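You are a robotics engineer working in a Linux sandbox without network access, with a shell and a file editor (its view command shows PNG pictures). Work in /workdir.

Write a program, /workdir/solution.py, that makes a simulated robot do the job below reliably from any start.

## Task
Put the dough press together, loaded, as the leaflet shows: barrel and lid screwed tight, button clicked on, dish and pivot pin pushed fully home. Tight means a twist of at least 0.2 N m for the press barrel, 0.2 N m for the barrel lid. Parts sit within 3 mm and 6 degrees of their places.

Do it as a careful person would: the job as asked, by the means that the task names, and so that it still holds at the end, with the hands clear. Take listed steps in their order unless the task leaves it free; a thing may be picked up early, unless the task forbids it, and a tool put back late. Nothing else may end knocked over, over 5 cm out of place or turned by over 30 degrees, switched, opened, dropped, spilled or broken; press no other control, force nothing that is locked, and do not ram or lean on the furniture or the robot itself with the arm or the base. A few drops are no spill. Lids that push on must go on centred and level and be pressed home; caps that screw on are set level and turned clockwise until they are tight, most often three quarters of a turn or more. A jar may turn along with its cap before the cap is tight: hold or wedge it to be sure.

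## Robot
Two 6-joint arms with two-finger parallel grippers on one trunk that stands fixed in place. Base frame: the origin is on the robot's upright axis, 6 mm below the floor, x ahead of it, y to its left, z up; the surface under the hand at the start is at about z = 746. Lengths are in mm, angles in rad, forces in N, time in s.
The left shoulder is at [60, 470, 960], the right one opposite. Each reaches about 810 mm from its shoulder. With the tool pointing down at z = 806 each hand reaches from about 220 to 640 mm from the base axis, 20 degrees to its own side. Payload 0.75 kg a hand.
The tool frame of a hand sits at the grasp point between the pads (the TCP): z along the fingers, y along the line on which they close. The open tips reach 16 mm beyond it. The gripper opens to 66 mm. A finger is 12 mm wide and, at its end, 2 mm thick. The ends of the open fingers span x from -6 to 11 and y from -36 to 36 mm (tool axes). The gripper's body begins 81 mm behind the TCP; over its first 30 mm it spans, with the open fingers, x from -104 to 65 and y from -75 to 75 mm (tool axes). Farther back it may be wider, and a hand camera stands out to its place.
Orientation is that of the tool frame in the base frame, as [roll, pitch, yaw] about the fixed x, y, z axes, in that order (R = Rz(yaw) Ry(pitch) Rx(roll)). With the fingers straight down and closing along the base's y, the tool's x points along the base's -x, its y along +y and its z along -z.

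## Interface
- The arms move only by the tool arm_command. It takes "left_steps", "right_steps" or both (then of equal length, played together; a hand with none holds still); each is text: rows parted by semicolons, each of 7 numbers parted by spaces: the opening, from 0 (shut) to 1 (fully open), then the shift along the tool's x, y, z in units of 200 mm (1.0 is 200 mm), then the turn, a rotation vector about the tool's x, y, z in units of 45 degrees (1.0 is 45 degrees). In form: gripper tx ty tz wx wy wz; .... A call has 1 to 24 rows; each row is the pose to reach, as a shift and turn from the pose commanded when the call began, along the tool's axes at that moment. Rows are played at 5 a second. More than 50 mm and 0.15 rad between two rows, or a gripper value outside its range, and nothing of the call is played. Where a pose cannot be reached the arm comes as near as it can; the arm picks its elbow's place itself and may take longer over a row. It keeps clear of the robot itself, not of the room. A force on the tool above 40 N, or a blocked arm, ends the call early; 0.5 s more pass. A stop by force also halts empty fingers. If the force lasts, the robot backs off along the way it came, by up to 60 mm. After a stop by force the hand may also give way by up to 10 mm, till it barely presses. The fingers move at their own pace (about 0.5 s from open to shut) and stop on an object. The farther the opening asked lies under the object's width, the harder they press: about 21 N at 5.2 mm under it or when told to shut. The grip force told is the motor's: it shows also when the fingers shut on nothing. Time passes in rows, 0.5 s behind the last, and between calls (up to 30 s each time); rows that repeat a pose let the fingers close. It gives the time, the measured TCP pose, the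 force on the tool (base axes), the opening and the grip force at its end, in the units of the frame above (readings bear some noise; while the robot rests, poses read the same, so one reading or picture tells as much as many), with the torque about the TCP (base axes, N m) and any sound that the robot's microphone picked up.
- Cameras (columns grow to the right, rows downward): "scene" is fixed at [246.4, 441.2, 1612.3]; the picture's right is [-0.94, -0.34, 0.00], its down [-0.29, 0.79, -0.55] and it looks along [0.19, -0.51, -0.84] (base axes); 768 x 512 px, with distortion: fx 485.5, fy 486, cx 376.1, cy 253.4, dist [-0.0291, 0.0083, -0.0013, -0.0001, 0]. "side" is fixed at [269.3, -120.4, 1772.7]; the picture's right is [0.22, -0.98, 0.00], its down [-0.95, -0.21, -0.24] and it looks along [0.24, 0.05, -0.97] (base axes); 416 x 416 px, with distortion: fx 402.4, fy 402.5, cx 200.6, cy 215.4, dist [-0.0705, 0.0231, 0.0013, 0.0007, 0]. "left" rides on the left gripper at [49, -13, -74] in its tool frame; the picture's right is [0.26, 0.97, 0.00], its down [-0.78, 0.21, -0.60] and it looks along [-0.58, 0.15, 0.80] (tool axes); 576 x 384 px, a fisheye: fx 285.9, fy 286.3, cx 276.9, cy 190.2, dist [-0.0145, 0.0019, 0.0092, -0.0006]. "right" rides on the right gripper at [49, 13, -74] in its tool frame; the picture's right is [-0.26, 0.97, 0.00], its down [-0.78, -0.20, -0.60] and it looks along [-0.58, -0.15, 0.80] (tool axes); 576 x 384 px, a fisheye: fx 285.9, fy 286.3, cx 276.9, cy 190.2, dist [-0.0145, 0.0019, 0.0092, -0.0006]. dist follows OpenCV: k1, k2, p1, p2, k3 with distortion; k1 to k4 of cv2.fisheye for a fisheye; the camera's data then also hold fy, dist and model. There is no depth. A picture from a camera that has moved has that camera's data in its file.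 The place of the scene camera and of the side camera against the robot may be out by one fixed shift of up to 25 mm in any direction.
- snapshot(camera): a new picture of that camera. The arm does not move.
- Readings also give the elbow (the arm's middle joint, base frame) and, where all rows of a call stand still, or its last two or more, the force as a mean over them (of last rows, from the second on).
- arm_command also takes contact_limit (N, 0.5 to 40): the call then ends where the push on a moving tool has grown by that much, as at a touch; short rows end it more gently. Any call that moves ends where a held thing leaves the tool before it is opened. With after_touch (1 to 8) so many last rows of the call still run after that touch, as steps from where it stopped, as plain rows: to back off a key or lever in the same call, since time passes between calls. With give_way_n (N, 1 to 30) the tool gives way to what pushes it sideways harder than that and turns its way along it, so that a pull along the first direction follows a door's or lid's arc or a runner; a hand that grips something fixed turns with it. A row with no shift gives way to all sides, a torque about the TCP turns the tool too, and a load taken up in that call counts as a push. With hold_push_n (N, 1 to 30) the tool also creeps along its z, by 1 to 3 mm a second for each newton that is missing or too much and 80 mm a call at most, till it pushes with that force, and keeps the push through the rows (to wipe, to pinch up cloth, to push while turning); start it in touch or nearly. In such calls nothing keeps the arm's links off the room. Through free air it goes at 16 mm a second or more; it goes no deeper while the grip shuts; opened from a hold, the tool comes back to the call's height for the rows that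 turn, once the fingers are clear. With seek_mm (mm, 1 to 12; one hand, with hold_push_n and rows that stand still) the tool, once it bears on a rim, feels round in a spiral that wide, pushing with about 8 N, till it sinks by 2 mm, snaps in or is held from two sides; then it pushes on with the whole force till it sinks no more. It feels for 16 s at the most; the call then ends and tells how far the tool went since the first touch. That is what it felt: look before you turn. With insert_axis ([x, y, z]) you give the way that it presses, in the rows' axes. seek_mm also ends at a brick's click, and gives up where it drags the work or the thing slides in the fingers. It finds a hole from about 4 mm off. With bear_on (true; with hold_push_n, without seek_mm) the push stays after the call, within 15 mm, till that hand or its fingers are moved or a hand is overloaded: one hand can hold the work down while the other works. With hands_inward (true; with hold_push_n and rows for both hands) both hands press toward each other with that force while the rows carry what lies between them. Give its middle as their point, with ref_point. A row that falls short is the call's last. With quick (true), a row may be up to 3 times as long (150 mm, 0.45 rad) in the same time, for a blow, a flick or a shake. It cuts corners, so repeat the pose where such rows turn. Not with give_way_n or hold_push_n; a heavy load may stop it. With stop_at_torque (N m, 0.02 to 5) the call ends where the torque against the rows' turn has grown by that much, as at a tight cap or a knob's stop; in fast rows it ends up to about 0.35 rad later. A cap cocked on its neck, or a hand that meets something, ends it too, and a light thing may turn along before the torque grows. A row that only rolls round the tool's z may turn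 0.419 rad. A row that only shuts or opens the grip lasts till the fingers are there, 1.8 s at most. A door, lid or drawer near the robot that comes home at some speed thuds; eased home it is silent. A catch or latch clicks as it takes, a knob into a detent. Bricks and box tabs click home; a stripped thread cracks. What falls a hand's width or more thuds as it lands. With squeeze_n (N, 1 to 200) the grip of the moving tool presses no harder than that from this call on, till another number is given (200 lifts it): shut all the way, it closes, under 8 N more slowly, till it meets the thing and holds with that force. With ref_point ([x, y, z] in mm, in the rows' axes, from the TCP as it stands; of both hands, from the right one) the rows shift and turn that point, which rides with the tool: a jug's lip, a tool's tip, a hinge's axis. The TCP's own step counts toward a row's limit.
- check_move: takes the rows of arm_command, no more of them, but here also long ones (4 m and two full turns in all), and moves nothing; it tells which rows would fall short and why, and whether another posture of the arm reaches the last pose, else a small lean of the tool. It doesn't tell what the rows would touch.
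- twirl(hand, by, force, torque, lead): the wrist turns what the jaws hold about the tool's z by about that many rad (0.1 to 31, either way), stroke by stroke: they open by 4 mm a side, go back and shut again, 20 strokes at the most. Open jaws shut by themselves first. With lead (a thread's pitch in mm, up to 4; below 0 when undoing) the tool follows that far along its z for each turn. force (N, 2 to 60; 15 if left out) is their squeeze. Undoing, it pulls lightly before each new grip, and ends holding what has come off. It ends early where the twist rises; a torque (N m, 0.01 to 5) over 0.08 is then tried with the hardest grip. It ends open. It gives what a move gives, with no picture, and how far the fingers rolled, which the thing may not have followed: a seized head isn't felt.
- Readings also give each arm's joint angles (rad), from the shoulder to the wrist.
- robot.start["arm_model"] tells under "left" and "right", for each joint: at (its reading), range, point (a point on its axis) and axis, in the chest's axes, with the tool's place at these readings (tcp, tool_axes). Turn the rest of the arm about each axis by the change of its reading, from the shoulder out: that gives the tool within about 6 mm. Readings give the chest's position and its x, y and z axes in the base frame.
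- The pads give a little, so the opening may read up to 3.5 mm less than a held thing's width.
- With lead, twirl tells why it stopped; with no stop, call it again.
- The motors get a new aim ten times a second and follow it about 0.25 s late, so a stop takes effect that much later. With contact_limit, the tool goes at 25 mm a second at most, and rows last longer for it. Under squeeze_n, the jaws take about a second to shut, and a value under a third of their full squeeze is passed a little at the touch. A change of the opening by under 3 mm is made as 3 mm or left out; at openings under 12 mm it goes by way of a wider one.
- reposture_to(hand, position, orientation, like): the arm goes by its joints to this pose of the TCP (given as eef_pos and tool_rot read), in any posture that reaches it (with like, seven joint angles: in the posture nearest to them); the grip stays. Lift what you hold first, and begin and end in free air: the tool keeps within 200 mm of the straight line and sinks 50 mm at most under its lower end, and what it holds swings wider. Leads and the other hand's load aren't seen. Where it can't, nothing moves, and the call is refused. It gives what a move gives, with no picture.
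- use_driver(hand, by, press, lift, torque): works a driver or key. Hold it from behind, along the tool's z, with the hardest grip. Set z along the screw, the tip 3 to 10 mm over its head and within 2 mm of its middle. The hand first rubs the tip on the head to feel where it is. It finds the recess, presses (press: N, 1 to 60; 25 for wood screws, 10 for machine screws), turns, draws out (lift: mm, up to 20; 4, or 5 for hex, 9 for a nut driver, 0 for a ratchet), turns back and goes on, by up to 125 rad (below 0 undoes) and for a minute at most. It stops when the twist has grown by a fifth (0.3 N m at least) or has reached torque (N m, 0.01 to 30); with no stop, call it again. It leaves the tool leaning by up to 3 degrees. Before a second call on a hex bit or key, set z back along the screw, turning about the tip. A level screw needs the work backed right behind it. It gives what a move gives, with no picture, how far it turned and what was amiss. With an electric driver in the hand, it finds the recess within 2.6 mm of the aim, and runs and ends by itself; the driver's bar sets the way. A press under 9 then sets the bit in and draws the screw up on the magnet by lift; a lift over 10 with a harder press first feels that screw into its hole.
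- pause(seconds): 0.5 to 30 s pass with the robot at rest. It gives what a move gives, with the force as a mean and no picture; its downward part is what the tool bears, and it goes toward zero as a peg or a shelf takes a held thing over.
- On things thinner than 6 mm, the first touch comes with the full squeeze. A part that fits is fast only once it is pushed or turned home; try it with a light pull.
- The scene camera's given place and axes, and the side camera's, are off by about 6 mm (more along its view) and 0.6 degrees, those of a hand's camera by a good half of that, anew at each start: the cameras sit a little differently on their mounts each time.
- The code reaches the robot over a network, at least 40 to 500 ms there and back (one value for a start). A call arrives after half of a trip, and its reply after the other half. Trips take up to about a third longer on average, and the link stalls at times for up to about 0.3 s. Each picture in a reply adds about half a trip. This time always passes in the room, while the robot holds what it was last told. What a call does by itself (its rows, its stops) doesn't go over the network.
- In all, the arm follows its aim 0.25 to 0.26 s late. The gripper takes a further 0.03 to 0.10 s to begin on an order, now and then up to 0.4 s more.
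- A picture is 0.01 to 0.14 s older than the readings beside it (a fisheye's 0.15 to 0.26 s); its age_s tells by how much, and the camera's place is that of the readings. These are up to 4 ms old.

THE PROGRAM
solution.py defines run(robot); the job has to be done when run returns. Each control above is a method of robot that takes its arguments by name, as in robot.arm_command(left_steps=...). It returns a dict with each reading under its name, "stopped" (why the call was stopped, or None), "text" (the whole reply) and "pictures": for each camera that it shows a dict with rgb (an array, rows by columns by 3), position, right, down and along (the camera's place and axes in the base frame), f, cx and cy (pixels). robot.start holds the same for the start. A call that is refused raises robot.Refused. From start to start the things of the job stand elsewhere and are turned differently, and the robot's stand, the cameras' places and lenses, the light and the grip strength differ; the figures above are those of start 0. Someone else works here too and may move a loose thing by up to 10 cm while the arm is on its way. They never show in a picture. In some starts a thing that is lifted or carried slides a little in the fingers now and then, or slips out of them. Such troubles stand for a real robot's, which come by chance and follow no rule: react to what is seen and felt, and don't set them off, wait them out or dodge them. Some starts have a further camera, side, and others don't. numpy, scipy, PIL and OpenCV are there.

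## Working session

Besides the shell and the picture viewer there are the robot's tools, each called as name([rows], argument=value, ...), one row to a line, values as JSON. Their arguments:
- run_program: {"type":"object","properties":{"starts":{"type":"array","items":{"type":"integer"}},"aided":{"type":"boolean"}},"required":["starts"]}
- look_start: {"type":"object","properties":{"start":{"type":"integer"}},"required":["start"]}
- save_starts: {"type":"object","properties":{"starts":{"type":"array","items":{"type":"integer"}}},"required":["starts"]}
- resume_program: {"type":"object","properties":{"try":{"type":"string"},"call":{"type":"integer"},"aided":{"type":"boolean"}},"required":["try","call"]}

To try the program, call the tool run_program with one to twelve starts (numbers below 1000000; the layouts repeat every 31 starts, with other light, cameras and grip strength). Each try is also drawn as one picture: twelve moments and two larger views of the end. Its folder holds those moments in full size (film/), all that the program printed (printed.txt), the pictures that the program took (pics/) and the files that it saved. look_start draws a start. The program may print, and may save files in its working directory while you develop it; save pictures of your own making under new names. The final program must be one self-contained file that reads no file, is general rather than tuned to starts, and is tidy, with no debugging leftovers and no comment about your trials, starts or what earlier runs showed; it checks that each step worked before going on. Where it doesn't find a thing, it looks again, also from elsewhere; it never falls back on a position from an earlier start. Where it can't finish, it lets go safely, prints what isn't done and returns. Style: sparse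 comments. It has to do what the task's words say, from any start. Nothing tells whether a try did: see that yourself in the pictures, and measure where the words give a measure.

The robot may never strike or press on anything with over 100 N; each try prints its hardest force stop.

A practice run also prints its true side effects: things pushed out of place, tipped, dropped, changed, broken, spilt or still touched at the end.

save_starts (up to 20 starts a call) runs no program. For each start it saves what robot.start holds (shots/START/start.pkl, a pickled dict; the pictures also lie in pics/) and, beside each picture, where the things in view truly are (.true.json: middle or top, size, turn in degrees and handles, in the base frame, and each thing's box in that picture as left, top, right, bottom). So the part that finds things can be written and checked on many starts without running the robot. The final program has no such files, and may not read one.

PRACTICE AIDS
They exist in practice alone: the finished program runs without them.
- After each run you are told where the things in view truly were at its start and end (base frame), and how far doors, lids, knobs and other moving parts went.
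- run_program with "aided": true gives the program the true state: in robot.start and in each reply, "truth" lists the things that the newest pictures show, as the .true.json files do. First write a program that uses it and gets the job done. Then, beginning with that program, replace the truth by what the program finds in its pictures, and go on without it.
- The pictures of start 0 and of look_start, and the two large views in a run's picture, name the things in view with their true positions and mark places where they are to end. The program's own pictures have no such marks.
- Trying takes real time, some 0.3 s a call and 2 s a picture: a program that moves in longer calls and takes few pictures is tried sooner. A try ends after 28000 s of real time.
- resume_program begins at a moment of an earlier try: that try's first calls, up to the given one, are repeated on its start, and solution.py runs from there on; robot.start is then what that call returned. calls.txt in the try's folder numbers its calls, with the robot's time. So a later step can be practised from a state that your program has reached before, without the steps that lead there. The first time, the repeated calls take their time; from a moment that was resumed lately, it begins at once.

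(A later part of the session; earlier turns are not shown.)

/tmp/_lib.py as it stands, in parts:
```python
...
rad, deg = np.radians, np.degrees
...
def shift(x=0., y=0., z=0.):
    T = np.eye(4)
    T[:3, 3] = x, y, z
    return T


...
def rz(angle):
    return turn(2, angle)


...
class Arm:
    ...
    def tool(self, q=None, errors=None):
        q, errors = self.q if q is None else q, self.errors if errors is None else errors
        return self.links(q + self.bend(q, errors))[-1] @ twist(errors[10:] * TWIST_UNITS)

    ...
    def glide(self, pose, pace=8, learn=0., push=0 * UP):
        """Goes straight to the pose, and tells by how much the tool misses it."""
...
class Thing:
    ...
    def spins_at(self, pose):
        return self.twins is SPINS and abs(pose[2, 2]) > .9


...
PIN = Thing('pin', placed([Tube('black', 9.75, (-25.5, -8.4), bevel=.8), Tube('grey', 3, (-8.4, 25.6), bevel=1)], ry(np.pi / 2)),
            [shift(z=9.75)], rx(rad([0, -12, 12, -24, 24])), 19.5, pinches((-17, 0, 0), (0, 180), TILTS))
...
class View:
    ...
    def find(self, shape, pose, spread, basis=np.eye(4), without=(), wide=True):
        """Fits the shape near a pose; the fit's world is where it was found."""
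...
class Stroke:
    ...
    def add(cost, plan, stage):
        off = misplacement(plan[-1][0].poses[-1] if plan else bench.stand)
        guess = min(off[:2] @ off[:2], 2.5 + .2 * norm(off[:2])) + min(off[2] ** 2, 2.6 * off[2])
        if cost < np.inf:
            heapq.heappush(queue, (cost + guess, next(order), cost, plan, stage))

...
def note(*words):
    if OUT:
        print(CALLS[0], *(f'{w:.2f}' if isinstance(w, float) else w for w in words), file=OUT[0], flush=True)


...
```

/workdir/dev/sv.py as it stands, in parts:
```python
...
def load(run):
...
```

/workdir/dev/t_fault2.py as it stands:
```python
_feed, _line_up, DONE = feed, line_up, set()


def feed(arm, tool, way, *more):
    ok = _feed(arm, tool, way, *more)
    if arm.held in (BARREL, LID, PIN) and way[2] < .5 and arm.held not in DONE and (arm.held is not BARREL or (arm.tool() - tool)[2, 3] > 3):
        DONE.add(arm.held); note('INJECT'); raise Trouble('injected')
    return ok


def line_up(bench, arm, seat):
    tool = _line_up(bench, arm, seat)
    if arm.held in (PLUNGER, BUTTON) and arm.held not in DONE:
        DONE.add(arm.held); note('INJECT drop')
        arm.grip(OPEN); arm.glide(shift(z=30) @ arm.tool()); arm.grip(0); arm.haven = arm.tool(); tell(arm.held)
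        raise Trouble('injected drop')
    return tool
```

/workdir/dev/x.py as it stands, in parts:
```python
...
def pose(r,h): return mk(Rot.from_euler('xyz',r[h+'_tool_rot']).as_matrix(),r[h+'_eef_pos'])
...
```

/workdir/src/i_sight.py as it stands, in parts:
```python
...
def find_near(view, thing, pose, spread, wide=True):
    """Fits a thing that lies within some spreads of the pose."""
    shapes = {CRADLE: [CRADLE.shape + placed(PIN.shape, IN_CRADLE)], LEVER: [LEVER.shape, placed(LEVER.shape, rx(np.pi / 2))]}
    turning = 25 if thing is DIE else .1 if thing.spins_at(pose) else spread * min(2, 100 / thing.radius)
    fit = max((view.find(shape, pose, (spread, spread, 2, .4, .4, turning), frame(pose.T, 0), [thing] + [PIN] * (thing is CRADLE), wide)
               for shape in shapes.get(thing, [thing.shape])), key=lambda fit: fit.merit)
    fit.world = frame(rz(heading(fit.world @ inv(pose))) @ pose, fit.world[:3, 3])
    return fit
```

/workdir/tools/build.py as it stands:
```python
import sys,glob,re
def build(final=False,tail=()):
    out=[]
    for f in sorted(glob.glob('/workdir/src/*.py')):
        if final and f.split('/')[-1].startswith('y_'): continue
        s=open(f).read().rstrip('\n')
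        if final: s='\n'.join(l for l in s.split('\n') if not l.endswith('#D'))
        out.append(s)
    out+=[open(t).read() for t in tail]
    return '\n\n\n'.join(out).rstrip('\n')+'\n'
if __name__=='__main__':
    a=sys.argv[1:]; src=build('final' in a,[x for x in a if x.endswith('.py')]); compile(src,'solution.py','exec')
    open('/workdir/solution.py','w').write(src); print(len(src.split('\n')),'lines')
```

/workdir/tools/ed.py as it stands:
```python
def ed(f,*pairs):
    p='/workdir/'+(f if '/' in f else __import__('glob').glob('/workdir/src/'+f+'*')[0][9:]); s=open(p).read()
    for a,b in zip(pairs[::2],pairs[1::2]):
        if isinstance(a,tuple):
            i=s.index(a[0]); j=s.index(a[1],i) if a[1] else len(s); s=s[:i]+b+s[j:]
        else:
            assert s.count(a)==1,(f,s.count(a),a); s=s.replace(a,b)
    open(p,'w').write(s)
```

```bash
cd /workdir; grep -n -A9 "INJECT$" runs/072_start134/out.txt | cut -c1-200; grep -A400 "INJECT drop" runs/072_start134/out.txt | grep -v -E "travel|fit \['(lid|dough|lever|cradle|button|pin)" | cut -c1-200 | head -70
```

```text
89:284 INJECT
90-284 TROUBLE Trouble('injected') screw_barrel_on>feed
91-285 glide left [392.49  25.48 884.12] miss [ 1.07 -1.54  5.76] [-0.38 -0.37  0.14] F [ 6.6 -6.1 -7.7] [-0.01 -0.1   0.2 ] w 54.70 
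92-286 glide right [ 380.   -440.    977.15] miss [-0.85 -0.26 -2.  ] [ 0.05  0.36 -0.06] F [ 1.2  1.1 -4.7] [ 0.   -0.16  0.03] w 66.10 
93-286 ASIDE barrel left -> [265.   -45.   775.85] cost 2.27
94-288 travel left [265.08 -40.07 821.2 ] q [-1.1   0.62  1.54 -0.36  0.63  0.71] vias 2 miss [-2.71  1.53 -1.37] w 54.70 
95-289 glide left [265.08 -40.07 784.2 ] miss [-0.15  0.47 -0.2 ] [ 0.08 -0.01 -0.15] F [-0.4  1.  -0.3] [ 0.22  0.1  -0.1 ] w 54.70 
96-290 glide left [265.08 -40.07 773.2 ] miss [ 0.46 -0.12  1.8 ] [-0.09 -0.05 -0.03] F [0.1 1.5 2.9] [ 0.14  0.11 -0.15] w 54.70 
97-292 grip left 66.00 65.90 0.00 
98-293 glide left [265.18 -40.49 820.07] miss [-0.21  1.15  0.74] [0.19 0.36 0.54] F [ 0.3 -0.1 -5.8] [-0.19 -0.09  0.07] w 65.90 
485 INJECT drop
486 grip right 66.00 66.10 0.10 
487 glide right [390.4   26.59 966.11] miss [0.19 1.03 1.31] [0.09 0.06 0.01] F [-0.4 -1.3 -4. ] [ 0.19 -0.14 -0.02] w 66.10 
488 grip right 0 0.00 14.70 
488 TRUE plunger [  0.1   3.9 163. ] yaw -109 tilt 8 [131. 196.]
488 TROUBLE Trouble('injected drop') insert_plunger>lower>line_up
489 glide left [380.   440.   977.27] miss [ 0.77 -1.65  0.39] [-0.31 -0.3   0.42] F [6.2 0.2 1. ] [-0.07  0.16  0.  ] w 66.10 
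490 glide right [391.    27.79 967.87] miss [ 0.18  1.62 -0.49] [0.03 0.08 0.31] F [ -7.3 -12.4  -3.3] [ 0.13 -0.06  0.03] w 0.00 
493   fit ['stand'] score 0.81 n 612 moved [ 0.86 -0.41 -0.09] [ 0.03 -0.11  0.31]
493   calibration 1.30 [-1.74  0.26 -0.08  3.27 -2.14 -2.76 -0.02  0.02  0.42  0.37 -0.03  0.03 -0.28  0.06 -0.1  -0.02] [ 392.98   26.4   747.27 -128.61]
495   fit ['stand'] score 0.79 n 478 moved [0.4  0.08 0.04] [ 0.06 -0.03 -0.09]
495   calibration 0.34 [-1.75  0.25 -0.06  3.27 -2.15 -2.77 -0.02  0.03  0.39  0.35 -0.03  0.   -0.3   0.05 -0.11 -0.02] [ 393.06   26.42  747.3  -128.69]
498   fit ['stand'] score 0.84 n 450 moved [ 0.65 -0.24 -0.33] [-0.22  0.01 -0.15]
498   calibration 0.86 [ 0.63  1.04 -0.75 -3.89  2.39 -0.1  -0.01 -0.1   0.81  0.33 -0.54  0.34  0.32 -0.03 -0.03 -0.  ] [ 393.15   26.44  747.37 -128.73]
500   fit ['stand'] score 0.78 n 596 moved [ 0.09 -0.39 -0.57] [-0.14 -0.04  0.03]
500   calibration 1.45 [ 0.64  0.95 -0.73 -3.9   2.39 -0.07 -0.   -0.1   0.85  0.37 -0.54  0.34  0.31 -0.04 -0.03 -0.  ] [ 393.15   26.37  747.37 -128.7 ]
525 LOCATE lid [ 474.9  -184.87] merit 0.63 score 0.90 others []
525 LOCATE lever [ 582.52 -220.51] merit 0.63 score 0.85 others []
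525 LOCATE cradle [ 358.48 -241.5 ] merit 0.56 score 0.88 others []
525 LOCATE button [588.77 160.73] merit 0.65 score 0.98 others []
525 LOCATE pin [ 359.04 -239.62] merit 0.54 score 0.89 others []
528   fit ['stand'] score 0.93 n 247 moved [-0.22  0.11  0.18] [0.19 0.44 0.17]
528   fit ['plunger'] score 0.71 n 60 moved [ 0.46  0.48 11.96] [-0.67 -1.76 -0.  ]
528 SEEN plunger [-0.96 -0.24 11.95] [ 1.5  -1.14 -0.  ] 0.71
528 TRUE plunger [  0.1   3.9 163. ] yaw -109 tilt 8 [131. 196.]
528 TRUE stand [392.2   27.98 748.  ] -73.00 tilt 0
528 UNFIT [ -0.96  -0.24 160.87] [-0.  0.  0.]
528 TROUBLE Trouble('the plunger is not in its place') insert_plunger>unfit
529 glide left [380.   440.   977.37] miss [-0.72 -0.88 -1.  ] [-0.13 -0.12  0.12] F [-4.9 -0.7 -2.2] [-0.01 -0.22  0.03] w 66.10 
530 glide right [291.53   0.45 949.22] miss [ 1.07  0.7  -0.9 ] [-0.21 -0.05 -0.03] F [ 2.   9.1 -2.2] [ 0.01 -0.04  0.05] w 66.10 
533   fit ['stand'] score 0.86 n 621 moved [-0.13  0.38 -0.66] [ 0.12 -0.07  0.17]
533   calibration 1.56 [-1.75  0.18 -0.04  3.28 -2.17 -2.8  -0.02  0.03  0.41  0.39 -0.08  0.02 -0.32  0.06 -0.11 -0.02] [ 392.97   26.39  747.31 -128.47]
535   fit ['stand'] score 0.87 n 480 moved [ 0.26 -0.05  0.02] [-0.02 -0.   -0.09]
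535   calibration 0.12 [-1.75  0.16 -0.02  3.29 -2.18 -2.81 -0.02  0.03  0.39  0.38 -0.08  0.01 -0.3   0.06 -0.11 -0.02] [ 393.07   26.41  747.29 -128.56]
538   fit ['stand'] score 0.89 n 453 moved [ 0.16  0.05 -0.09] [-0.13  0.06 -0.22]
538   calibration 0.55 [ 0.65  0.99 -0.76 -3.9   2.4  -0.11 -0.01 -0.11  0.86  0.37 -0.51  0.32  0.31 -0.05 -0.04 -0.  ] [ 393.08   26.45  747.35 -128.66]
540   fit ['stand'] score 0.83 n 619 moved [ 0.59 -0.28  0.29] [-0.13 -0.12 -0.03]
540   calibration 1.50 [ 0.65  0.96 -0.76 -3.9   2.39 -0.09 -0.   -0.1   0.89  0.37 -0.54  0.32  0.32 -0.05 -0.04 -0.  ] [ 393.13   26.42  747.38 -128.64]
565 LOCATE lid [ 474.85 -185.54] merit 0.67 score 0.97 others []
565 LOCATE lever [ 581.35 -220.13] merit 0.61 score 0.81 others []
565 LOCATE cradle [ 359.02 -241.6 ] merit 0.57 score 0.87 others []
565   fit ['plunger'] score 0.87 n 81 moved [ 0.37 -1.36  1.86] [ 0.1  0.  -0. ]
565   fit ['plunger'] score 0.41 n 41 moved [ 0.12  0.99 -0.11] [-0.05  0.04  0.  ]
565   fit ['plunger'] score 0.73 n 55 moved [-0.93  1.55 -0.18] [-0.04 -0.07 -0.  ]
565   fit ['plunger'] score 0.26 n 30 moved [ 2.18  6.15 -0.18] [ 0.   -0.01  0.  ]
565   fit ['plunger'] score 0.26 n 31 moved [-0.16  1.47  0.42] [-0.04 -0.    0.  ]
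565   fit ['plunger'] score 0.26 n 24 moved [-0.1  -0.8  -0.29] [ 0.01  0.01 -0.  ]
565   fit ['plunger'] score 0.27 n 35 moved [-2.22 -1.39 -0.31] [0.01 0.01 0.  ]
565   fit ['plunger'] score 0.26 n 28 moved [-0.15 -0.2  -0.1 ] [-0.01 -0.02 -0.  ]
565   fit ['plunger'] score 0.37 n 10 moved [0.35 1.8  0.29] [-0.01 -0.    0.  ]
565   fit ['plunger'] score 0.25 n 28 moved [ 5.47  4.76 -0.14] [-0.03  0.01  0.  ]
565   fit ['plunger'] score 0.24 n 29 moved [ 0.52 -1.73 -0.15] [ 0.02  0.02 -0.  ]
565   fit ['plunger'] score 0.31 n 34 moved [0.05 0.43 0.04] [-0.01 -0.02 -0.  ]
565   fit ['plunger'] score 0.29 n 33 moved [ 3.45  8.15 -0.1 ] [-0. -0. -0.]
565   fit ['plunger'] score 0.35 n 42 moved [-0.81 -1.28  0.51] [0.01 0.01 0.  ]
565   fit ['plunger'] score 0.21 n 26 moved [-0.62 -0.76  0.78] [ 0.   -0.01 -0.  ]
565 LOCATE plunger [392.93  25.77] merit 0.41 score 0.67 others [0.18 0.17]
567   fit ['plunger'] score 0.45 n 44 moved [0.13 1.41 0.08] [-0.03 -0.05  0.  ]
569   fit ['plunger'] score 0.49 n 47 moved [-0.05  1.06 -0.07] [-0.03  0.01  0.  ]
569 LOCATE plunger [ 560.95 -481.85] merit 0.18 score 0.28 others [0.41 0.17]
572   fit ['plunger'] score 0.20 n 25 moved [ 4.1  -5.84  0.09] [ 0.04 -0.01 -0.  ]
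574   fit ['plunger'] score 0.30 n 34 moved [-20.13   6.14  -0.33] [-0.04  0.04  0.  ]
574 LOCATE plunger [ 545.47 -197.74] merit 0.17 score 0.27 others [0.41 0.18]
576   fit ['plunger'] score 0.22 n 27 moved [ 0.2  -0.4   0.16] [0.   0.04 0.  ]
578   fit ['plunger'] score 0.22 n 24 moved [-10.05  16.8   -0.3 ] [0.04 0.   0.  ]
578 LOCATE plunger [190.28 -76.39] merit 0.16 score 0.27 others [0.41 0.18]
580   fit ['plunger'] score 0.10 n 12 moved [-2.92  7.54  0.46] [-0.03  0.    0.  ]
582   fit ['plunger'] score 0.10 n 13 moved [-2.22 -1.42 -0.25] [ 0.   -0.03 -0.  ]
582 TROUBLE Trouble('the plunger is not to be seen') take_stock>look_around>locate
583 glide left [380.   440.   977.38] miss [0.93 1.3  1.06] [0.11 0.1  0.01] F [ 6.2 -1.   1. ] [ 0.07  0.21 -0.01] w 66.10 
```

```bash
cd /workdir; cat > /tmp/e.py <<'E'
import sys; sys.path.insert(0,'tools')
from ed import ed
ed('i_', """    fit = max((view.find(shape, pose, (spread, spread, 2, .4, .4, turning), frame""",
"""    lean = 5 if thing.spins_at(pose) and pose[2, 3] > view.bench.table + 60 else .4
    fit = max((view.find(shape, pose, (spread, spread, 2, lean, lean, turning), frame""")
ed('dev/t_fault2.py', "DONE.add(arm.held); note('INJECT'); raise", """DONE.add(arm.held); note('INJECT')
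        if arm.held is not PIN:
            axis = shift(*(tool @ arm.hold)[:3, 3]); here = arm.tool(arm.aim)
            with contextlib.suppress(Trouble):
                for a in (-5, -10, -15, -20): arm.glide(axis @ rz(rad(a)) @ inv(axis) @ here, 3)
            arm.haven = shift(z=26) @ arm.tool()
        raise""")
E
python3 /tmp/e.py; python3 tools/build.py dev/t_run.py dev/t_fault2.py
```

```text
2440 lines
```

resume_program(try="070_start134", call=227, aided=true)

```text
start 134: the program ran to its end; ended at 1859 s after 750 calls; force stops 0; side effects: none; picture: runs/073_start134/film.png
truly, at the start (base frame, mm): dough press stand middle [464.0, 6.0, 851.0], turned -93.0 degrees; catch dish middle [316.0, 68.0, 757.0], turned -69.0 degrees; noodle die middle [386.0, 222.0, 756.0], turned -91.0 degrees; dough roll middle [584.0, 285.0, 773.0], turned -94.0 degrees; plunger middle [325.0, -126.0, 777.0], turned 132.0 degrees; press lever middle [581.0, -217.0, 760.0], turned -72.0 degrees; pivot pin middle [359.0, -238.0, 762.0], turned -62.0 degrees; press barrel middle [507.0, 166.0, 777.0], turned -61.0 degrees; barrel lid middle [473.0, -182.0, 758.0], turned -94.0 degrees; thrust button middle [587.0, 164.0, 757.0], turned -128.0 degrees; pin cradle middle [357.0, -241.0, 756.0], turned -61.0 degrees; dough saucer middle [584.0, 285.0, 755.0], turned -94.0 degrees; leaflet middle [762.0, 77.0, 881.0], turned -94.0 degrees
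truly, at the end (base frame, mm): dough press stand middle [397.0, 4.0, 851.0], turned -69.0 degrees; catch dish middle [374.0, 20.0, 772.0], turned -69.0 degrees; noodle die middle [394.0, 27.0, 821.0], turned 118.0 degrees; dough roll middle [394.0, 25.0, 848.0], turned -133.0 degrees; plunger middle [394.0, 27.0, 896.0], turned 178.0 degrees; press lever middle [389.0, 42.0, 941.0], turned -69.0 degrees; pivot pin middle [415.0, -42.0, 941.0], turned -69.0 degrees; press barrel middle [394.0, 27.0, 849.0], turned -151.0 degrees; barrel lid middle [394.0, 27.0, 891.0], turned 123.0 degrees; thrust button middle [394.0, 27.0, 925.0], turned -151.0 degrees; folded teal t-shirt middle [499.0, 523.0, 778.0]; pink tray middle [339.0, -560.0, 763.0], turned -93.0 degrees; folded grey t-shirt middle [493.0, 517.0, 758.0]; blue tiffin tin middle [542.0, -476.0, 769.0], turned -3.0 degrees; pin cradle middle [356.0, -241.0, 756.0], turned -62.0 degrees; tiffin lid middle [533.0, -636.0, 762.0], turned -93.0 degrees
```

```bash
cd /workdir; grep -n -A7 "INJECT$" runs/073_start134/out.txt | grep -E "INJECT|TROUBLE|glide" | cut -c1-150; grep -E "INJECT|TROUBLE|SEEN|ASIDE|FETCH|=====" runs/073_start134/out.txt | cut -c1-150; tail -10 runs/073_start134/out.txt
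```

```text
84:283 INJECT
85-284 glide right [391.45  24.11 853.49] miss [ 1.03 -0.17  5.79] [ 0.2  -0.27  0.21] F [ -4.7 -13.8   1.8] [ 0.07 -0.03  0.18] w 55.40 
86-285 glide right [391.46  24.26 853.49] miss [ 1.23 -0.32  6.01] [ 0.13 -0.04  0.02] F [ -4.2 -15.4   3.4] [ 0.09 -0.04  0.21] w 55.40 
87-286 glide right [391.48  24.41 853.49] miss [ 1.34 -0.46  5.91] [ 0.03 -0.12 -0.05] F [ -5.2 -15.7   3.2] [ 0.1  -0.06  0.17] w 55.30 
88-287 glide right [391.52  24.56 853.49] miss [ 1.16 -0.8   5.66] [-0.03 -0.25  0.18] F [ -5.4 -17.4   2.9] [-0.03  0.01  0.18] w 55.30 
89-287 TROUBLE Trouble('injected') screw_barrel_on>feed
90-288 glide left [380.   440.   977.15] miss [ 1.2  -0.39  1.  ] [-0.14  0.1  -0.07] F [ 2.2  0.3 -3. ] [ 0.09  0.11 -0.04] w 65.90 
91-289 glide right [392.68  23.75 885.15] miss [  0.19  -1.24 -22.53] [-1.37  1.2   0.1 ] F [ 11.5  30.8 -15.6] [ 0.06  0.11 -0.01] w 54.90 
539:587 INJECT
540-588 glide right [382.54  24.51 905.61] miss [-0.15 -0.01  3.03] [ 0.12 -0.39  0.32] F [ -5.5 -13.    0.6] [0.13 0.09 0.12] w 57.40 
541-589 glide right [382.61  25.34 905.61] miss [-0.2  -0.25  3.05] [ 0.1  -0.13  0.18] F [ -5.8 -13.7  -0.8] [0.27 0.06 0.12] w 57.40 
542-590 glide right [382.75  26.15 905.61] miss [-0.31 -0.11  2.75] [ 0.09 -0.15 -0.25] F [ -4.3 -10.    0.5] [0.1  0.11 0.1 ] w 57.40 
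543-591 glide right [382.96  26.95 905.61] miss [-0.4  -0.67  2.96] [-0.03 -0.24  0.58] F [ -7.2 -15.8  -1.9] [0.12 0.09 0.16] w 57.40 
544-591 TROUBLE Trouble('injected') screw_lid_on>lower>feed
545-592 glide left [380.   440.   978.85] miss [0.54 2.34 1.04] [ 0.13 -0.33 -0.01] F [ 6.5 -0.5  1.2] [-0.05  0.25 -0.03] w 29.90 
947:897 INJECT
948-897 TROUBLE Trouble('injected') push_pin_home>slide_in>feed
949-898 glide left [380.   440.   978.56] miss [-0.87  0.28  0.25] [ 0.08 -0.29  0.18] F [-4.   0.3 -0.6] [-0.01  0.13  0.03] w 30.60 
950-899 glide right [349.51 -62.16 951.04] miss [ 1.27 -0.83 -0.05] [ 0.13 -0.18  0.14] F [ 8.  11.2  1.8] [-0.14  0.07  0.03] w 18.50 
953-901 glide right [264.92   1.64 775.29] miss [-0.21 -1.36  0.22] [-0.31  0.17  0.27] F [ 0.3 -1.2  1.8] [-0.17  0.09 -0.01] w 18.50 
954-902 glide right [264.92   1.64 764.29] miss [-0.44  0.17  3.33] [ 0.28 -0.1  -0.03] F [-1.7 -4.6  8.6] [-0.28  0.07  0.04] w 18.50 
227 ===== the barrel
227 FETCH barrel left tilt 55.00 cost 2.87 seat 1.12 0.48
253 ASIDE barrel left -> [265.   -15.   775.85] cost 3.74
262 FETCH barrel right tilt -125.00 cost 3.65 seat 1.24 0.48
283 INJECT
287 TROUBLE Trouble('injected') screw_barrel_on>feed
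331 SEEN barrel [-0.24 -1.11  5.71] [-0.07 -0.1   0.  ] 0.95
404 SEEN barrel [-0.28 -1.15 -0.01] [-0.41  0.11 -0.  ] 0.90
405 ===== the dough
405 FETCH dough left tilt -12.00 cost 0.18 seat 0.07 0.07
430 SEEN dough [ 1.27 -1.92  3.18] [0.11 0.14 0.  ] 0.88
431 ===== the plunger
431 FETCH plunger right tilt -22.00 cost 0.63 seat 0.20 0.09
447 INJECT drop
450 TROUBLE Trouble('injected drop') insert_plunger>lower>line_up
490 SEEN plunger [-1.27  0.6  14.28] [-1.28 -1.96  0.  ] 0.66
490 TROUBLE Trouble('the plunger is not in its place') insert_plunger>unfit
527 FETCH plunger left tilt -12.00 cost 0.23 seat 0.09 0.09
560 SEEN plunger [-0.89  0.04  2.97] [ 0.01 -1.04 -0.  ] 0.80
561 ===== the lid
561 FETCH lid right tilt 30.00 cost 1.60 seat 0.64 0.07
587 INJECT
591 TROUBLE Trouble('injected') screw_lid_on>lower>feed
593 TROUBLE Stopped('the right arm stopped: stopped in row 6 (right hand): the held thing left the tool; the commanded pose is now the measured one') 
636 SEEN lid [-0.21 -0.39  4.62] [ 0.68 -0.11  0.  ] 0.84
713 SEEN lid [-0.35 -0.46 -0.27] [ 0.8  -0.29  0.  ] 0.81
714 ===== the button
714 FETCH button left tilt -12.00 cost 0.28 seat 0.08 0.08
730 INJECT drop
733 TROUBLE Trouble('injected drop') click_button_on>lower>line_up
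768 SEEN button [-0.55 -0.33  4.07] [ 1.21 -0.48 -0.  ] 0.93
778 ===== the lever
778 ASIDE lever right -> [265.   -60.   759.61] cost 1.41
794 FETCH lever left tilt -12.00 cost 1.35 seat 0.12 0.12
802 TROUBLE Stopped('the left arm stopped: stopped in row 5 (left hand): the held thing left the tool; the commanded pose is now the measured one') la
840 FETCH lever left tilt -12.00 cost 1.13 seat 0.12 0.12
873 SEEN lever [-0.47 -0.19 -1.44] [-0.   -0.97  0.29] 0.85
874 ===== the pin
874 FETCH pin right tilt -0.00 cost 0.89 seat 0.44 0.25
897 INJECT
897 TROUBLE Trouble('injected') push_pin_home>slide_in>feed
899 ASIDE pin right -> [265.   15.  758.3] cost 0.25
943 FETCH pin right tilt -12.00 cost 0.81 seat 0.24 0.24
971 SEEN pin [ 0.31 -0.25 -0.25] [0.55 0.   0.34] 0.94
972 ===== the last look at the dish
974 SEEN dish [-1.47 -0.24  0.57] [-0.06 -0.08 -0.1 ] 0.84
977 TRUE stand [393.6  26.8 748. ] -69.00 tilt 0
977 TRUE dish [ -0.7 -20.7  24. ] yaw 0 tilt 0 [15. 32.]
977 TRUE die [-0.   0.4 73. ] yaw -173 tilt 0 [65. 80.]
977 TRUE barrel [ -0.    0.4 101. ] yaw -82 tilt 0 [ 63. 139.]
977 TRUE dough [  1.8  -0.3 100. ] yaw -64 tilt 0 [ 80. 120.]
977 TRUE plunger [ -0.    0.4 148. ] yaw -113 tilt 0 [119. 176.]
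977 TRUE lid [ -0.    0.4 143. ] yaw -168 tilt 0 [133. 152.]
977 TRUE button [ -0.    0.4 177. ] yaw -82 tilt 0 [168. 185.]
977 TRUE lever [-15.8   1.1 193. ] yaw 0 tilt 1 [178. 208.]
977 TRUE pin [ 71.9  -4.7 193. ] yaw 0 tilt 88 [180. 207.]
```

```bash
cd /workdir; cat > /tmp/b.py <<'E'
import glob,re,numpy as np
rows=[]
for f in sorted(glob.glob('runs/0[567]*/out.txt')):
    t=open(f).read()
    if 'FINAL' not in t: continue
    t=t[t.index('FINAL'):]
    d={m[0]:np.array(m[1].split(),float) for m in re.findall(r'TRUE (\w+) \[([^\]]*)\]',t)}
    if 'pin' in d and abs(d['pin'][0]-71.5)<3 and 'dough' in d:
        rows.append((np.linalg.norm((d['dough']-d['barrel'])[:2]), f[5:-8], *(d['dough']-d['barrel'])[:2]))
r=np.array([x[0] for x in rows]); print(len(r), np.sort(r).round(1)); print(np.mean([x[2:] for x in rows],0), np.std([x[2:] for x in rows],0)); print(sorted(rows)[-8:])
E
python3 /tmp/b.py; python3 - <<'E'
import json
for t in json.load(open('/workdir/shots/0/pics/000_scene.true.json')) if isinstance(json.load(open('/workdir/shots/0/pics/000_scene.true.json')),list) else json.load(open('/workdir/shots/0/pics/000_scene.true.json')).items(): print(str(t)[:1500])
E
```

```text
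105 [0.  0.  0.  0.  0.  0.  0.  0.9 0.9 0.9 0.9 0.9 1.  1.  1.  1.  1.  1.
 1.  1.  1.  1.  1.  1.  1.  1.  1.  1.  1.  1.  1.  1.1 1.3 1.3 1.4 1.4
 1.4 1.4 1.4 1.4 1.4 1.4 1.5 1.5 1.5 1.5 1.5 1.9 1.9 2.  2.  2.  2.  2.
 2.  2.  2.  2.1 2.2 2.2 2.2 2.2 2.2 2.2 2.2 2.2 2.2 2.2 2.2 2.2 2.2 2.2
 2.2 2.2 2.2 2.2 2.2 2.3 2.3 2.3 2.3 2.3 2.3 2.3 2.3 2.3 2.3 2.8 2.8 2.8
 2.8 2.9 2.9 2.9 2.9 3.  3.  3.  3.  3.  3.1 3.1 3.1 3.2 3.2]
[0.12      0.1647619] [1.46413635 1.28737318]
[(np.float64(2.9966648127543394), '062_start113', np.float64(-1.3), np.float64(2.7)), (np.float64(2.9966648127543394), '067_start124', np.float64(1.3), np.float64(2.6999999999999997)), (np.float64(3.014962686336267), '052_start40', np.float64(-0.3), np.float64(-3.0)), (np.float64(3.0805843601498726), '052_start37', np.float64(2.5), np.float64(1.8)), (np.float64(3.0999999999999996), '060_start82', np.float64(0.0), np.float64(3.0999999999999996)), (np.float64(3.1240998703626617), '055_start59', np.float64(-2.4), np.float64(2.0)), (np.float64(3.1622776601683795), '055_start61', np.float64(1.8), np.float64(-2.6)), (np.float64(3.2015621187164243), '055_start70', np.float64(3.1999999999999997), np.float64(-0.09999999999999998))]
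('time_s', 0.0)
('things', [{'name': 'dough press stand', 'centre': [558.0, -52.0, 849.0], 'size': [165.0, 140.0, 206.0], 'yaw': -101.0, 'tilt': 0, 'foot_top_z': [746.0, 952.0], 'box': [269, 162, 367, 296]}, {'name': 'catch dish', 'centre': [458.0, 271.0, 755.0], 'size': [56.0, 115.0, 17.0], 'yaw': -40.0, 'tilt': 0, 'foot_top_z': [746.0, 763.0], 'box': [260, 384, 333, 444]}, {'name': 'noodle die', 'centre': [495.0, 123.0, 753.0], 'size': [49.0, 49.0, 14.0], 'yaw': 66.0, 'tilt': 0, 'foot_top_z': [746.0, 761.0], 'box': [300, 320, 326, 346]}, {'name': 'dough roll', 'centre': [599.0, 165.0, 771.0], 'size': [44.0, 43.0, 40.0], 'yaw': -88.0, 'tilt': 0, 'foot_top_z': [751.0, 791.0], 'box': [238, 316, 265, 346]}, {'name': 'plunger', 'centre': [412.0, -390.0, 775.0], 'size': [49.0, 49.0, 57.0], 'yaw': 133.0, 'tilt': 0, 'foot_top_z': [746.0, 803.0], 'box': [424, 143, 440, 160]}, {'name': 'press lever', 'centre': [608.0, -269.0, 757.0], 'size': [191.0, 28.0, 28.0], 'yaw': -75.0, 'tilt': 2, 'foot_top_z': [740.0, 775.0], 'box': [334, 142, 344, 203]}, {'name': 'pivot pin', 'centre': [511.0, -209.0, 760.0], 'size': [20.0, 20.0, 51.0], 'yaw': -115.0, 'tilt': 90, 'foot_top_z': [749.0, 772.0], 'box': [358, 194, 377, 211]}, {'name': 'press barrel', 'centre': [376.0, -3.0, 775.0], 'size': [58.0, 58.0, 76.0], 'yaw': 116.0, 'tilt': 90, 'foot_top_z': [746.0, 804.0], 'box': [377, 268, 411, 316]}, {'name': 'barrel lid', 'centre': [410.0, -108.0, 756.0], 'size': [58.0, 58.0, 19.0], 'yaw': 169.0, 'tilt': 0, 'foot_top_
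```

```bash
cd /workdir; python3 tools/build.py dev/t_run.py && python3 dev/plan_all.py 9
```

```text
2414 lines
9 ok 6+16s sim 730 [368 -24 -98] S S . dis(l-0 0.1) die(l-22 0.3) <bar bar(l45 0.8) ~bar bar(l-135 0.8) dou(l-12 0.2) plu(l-12 0.2) lid(r-12 0.2) but(l-22 0.2) lev(r15 0.5) pin(r-12 0.3)
```

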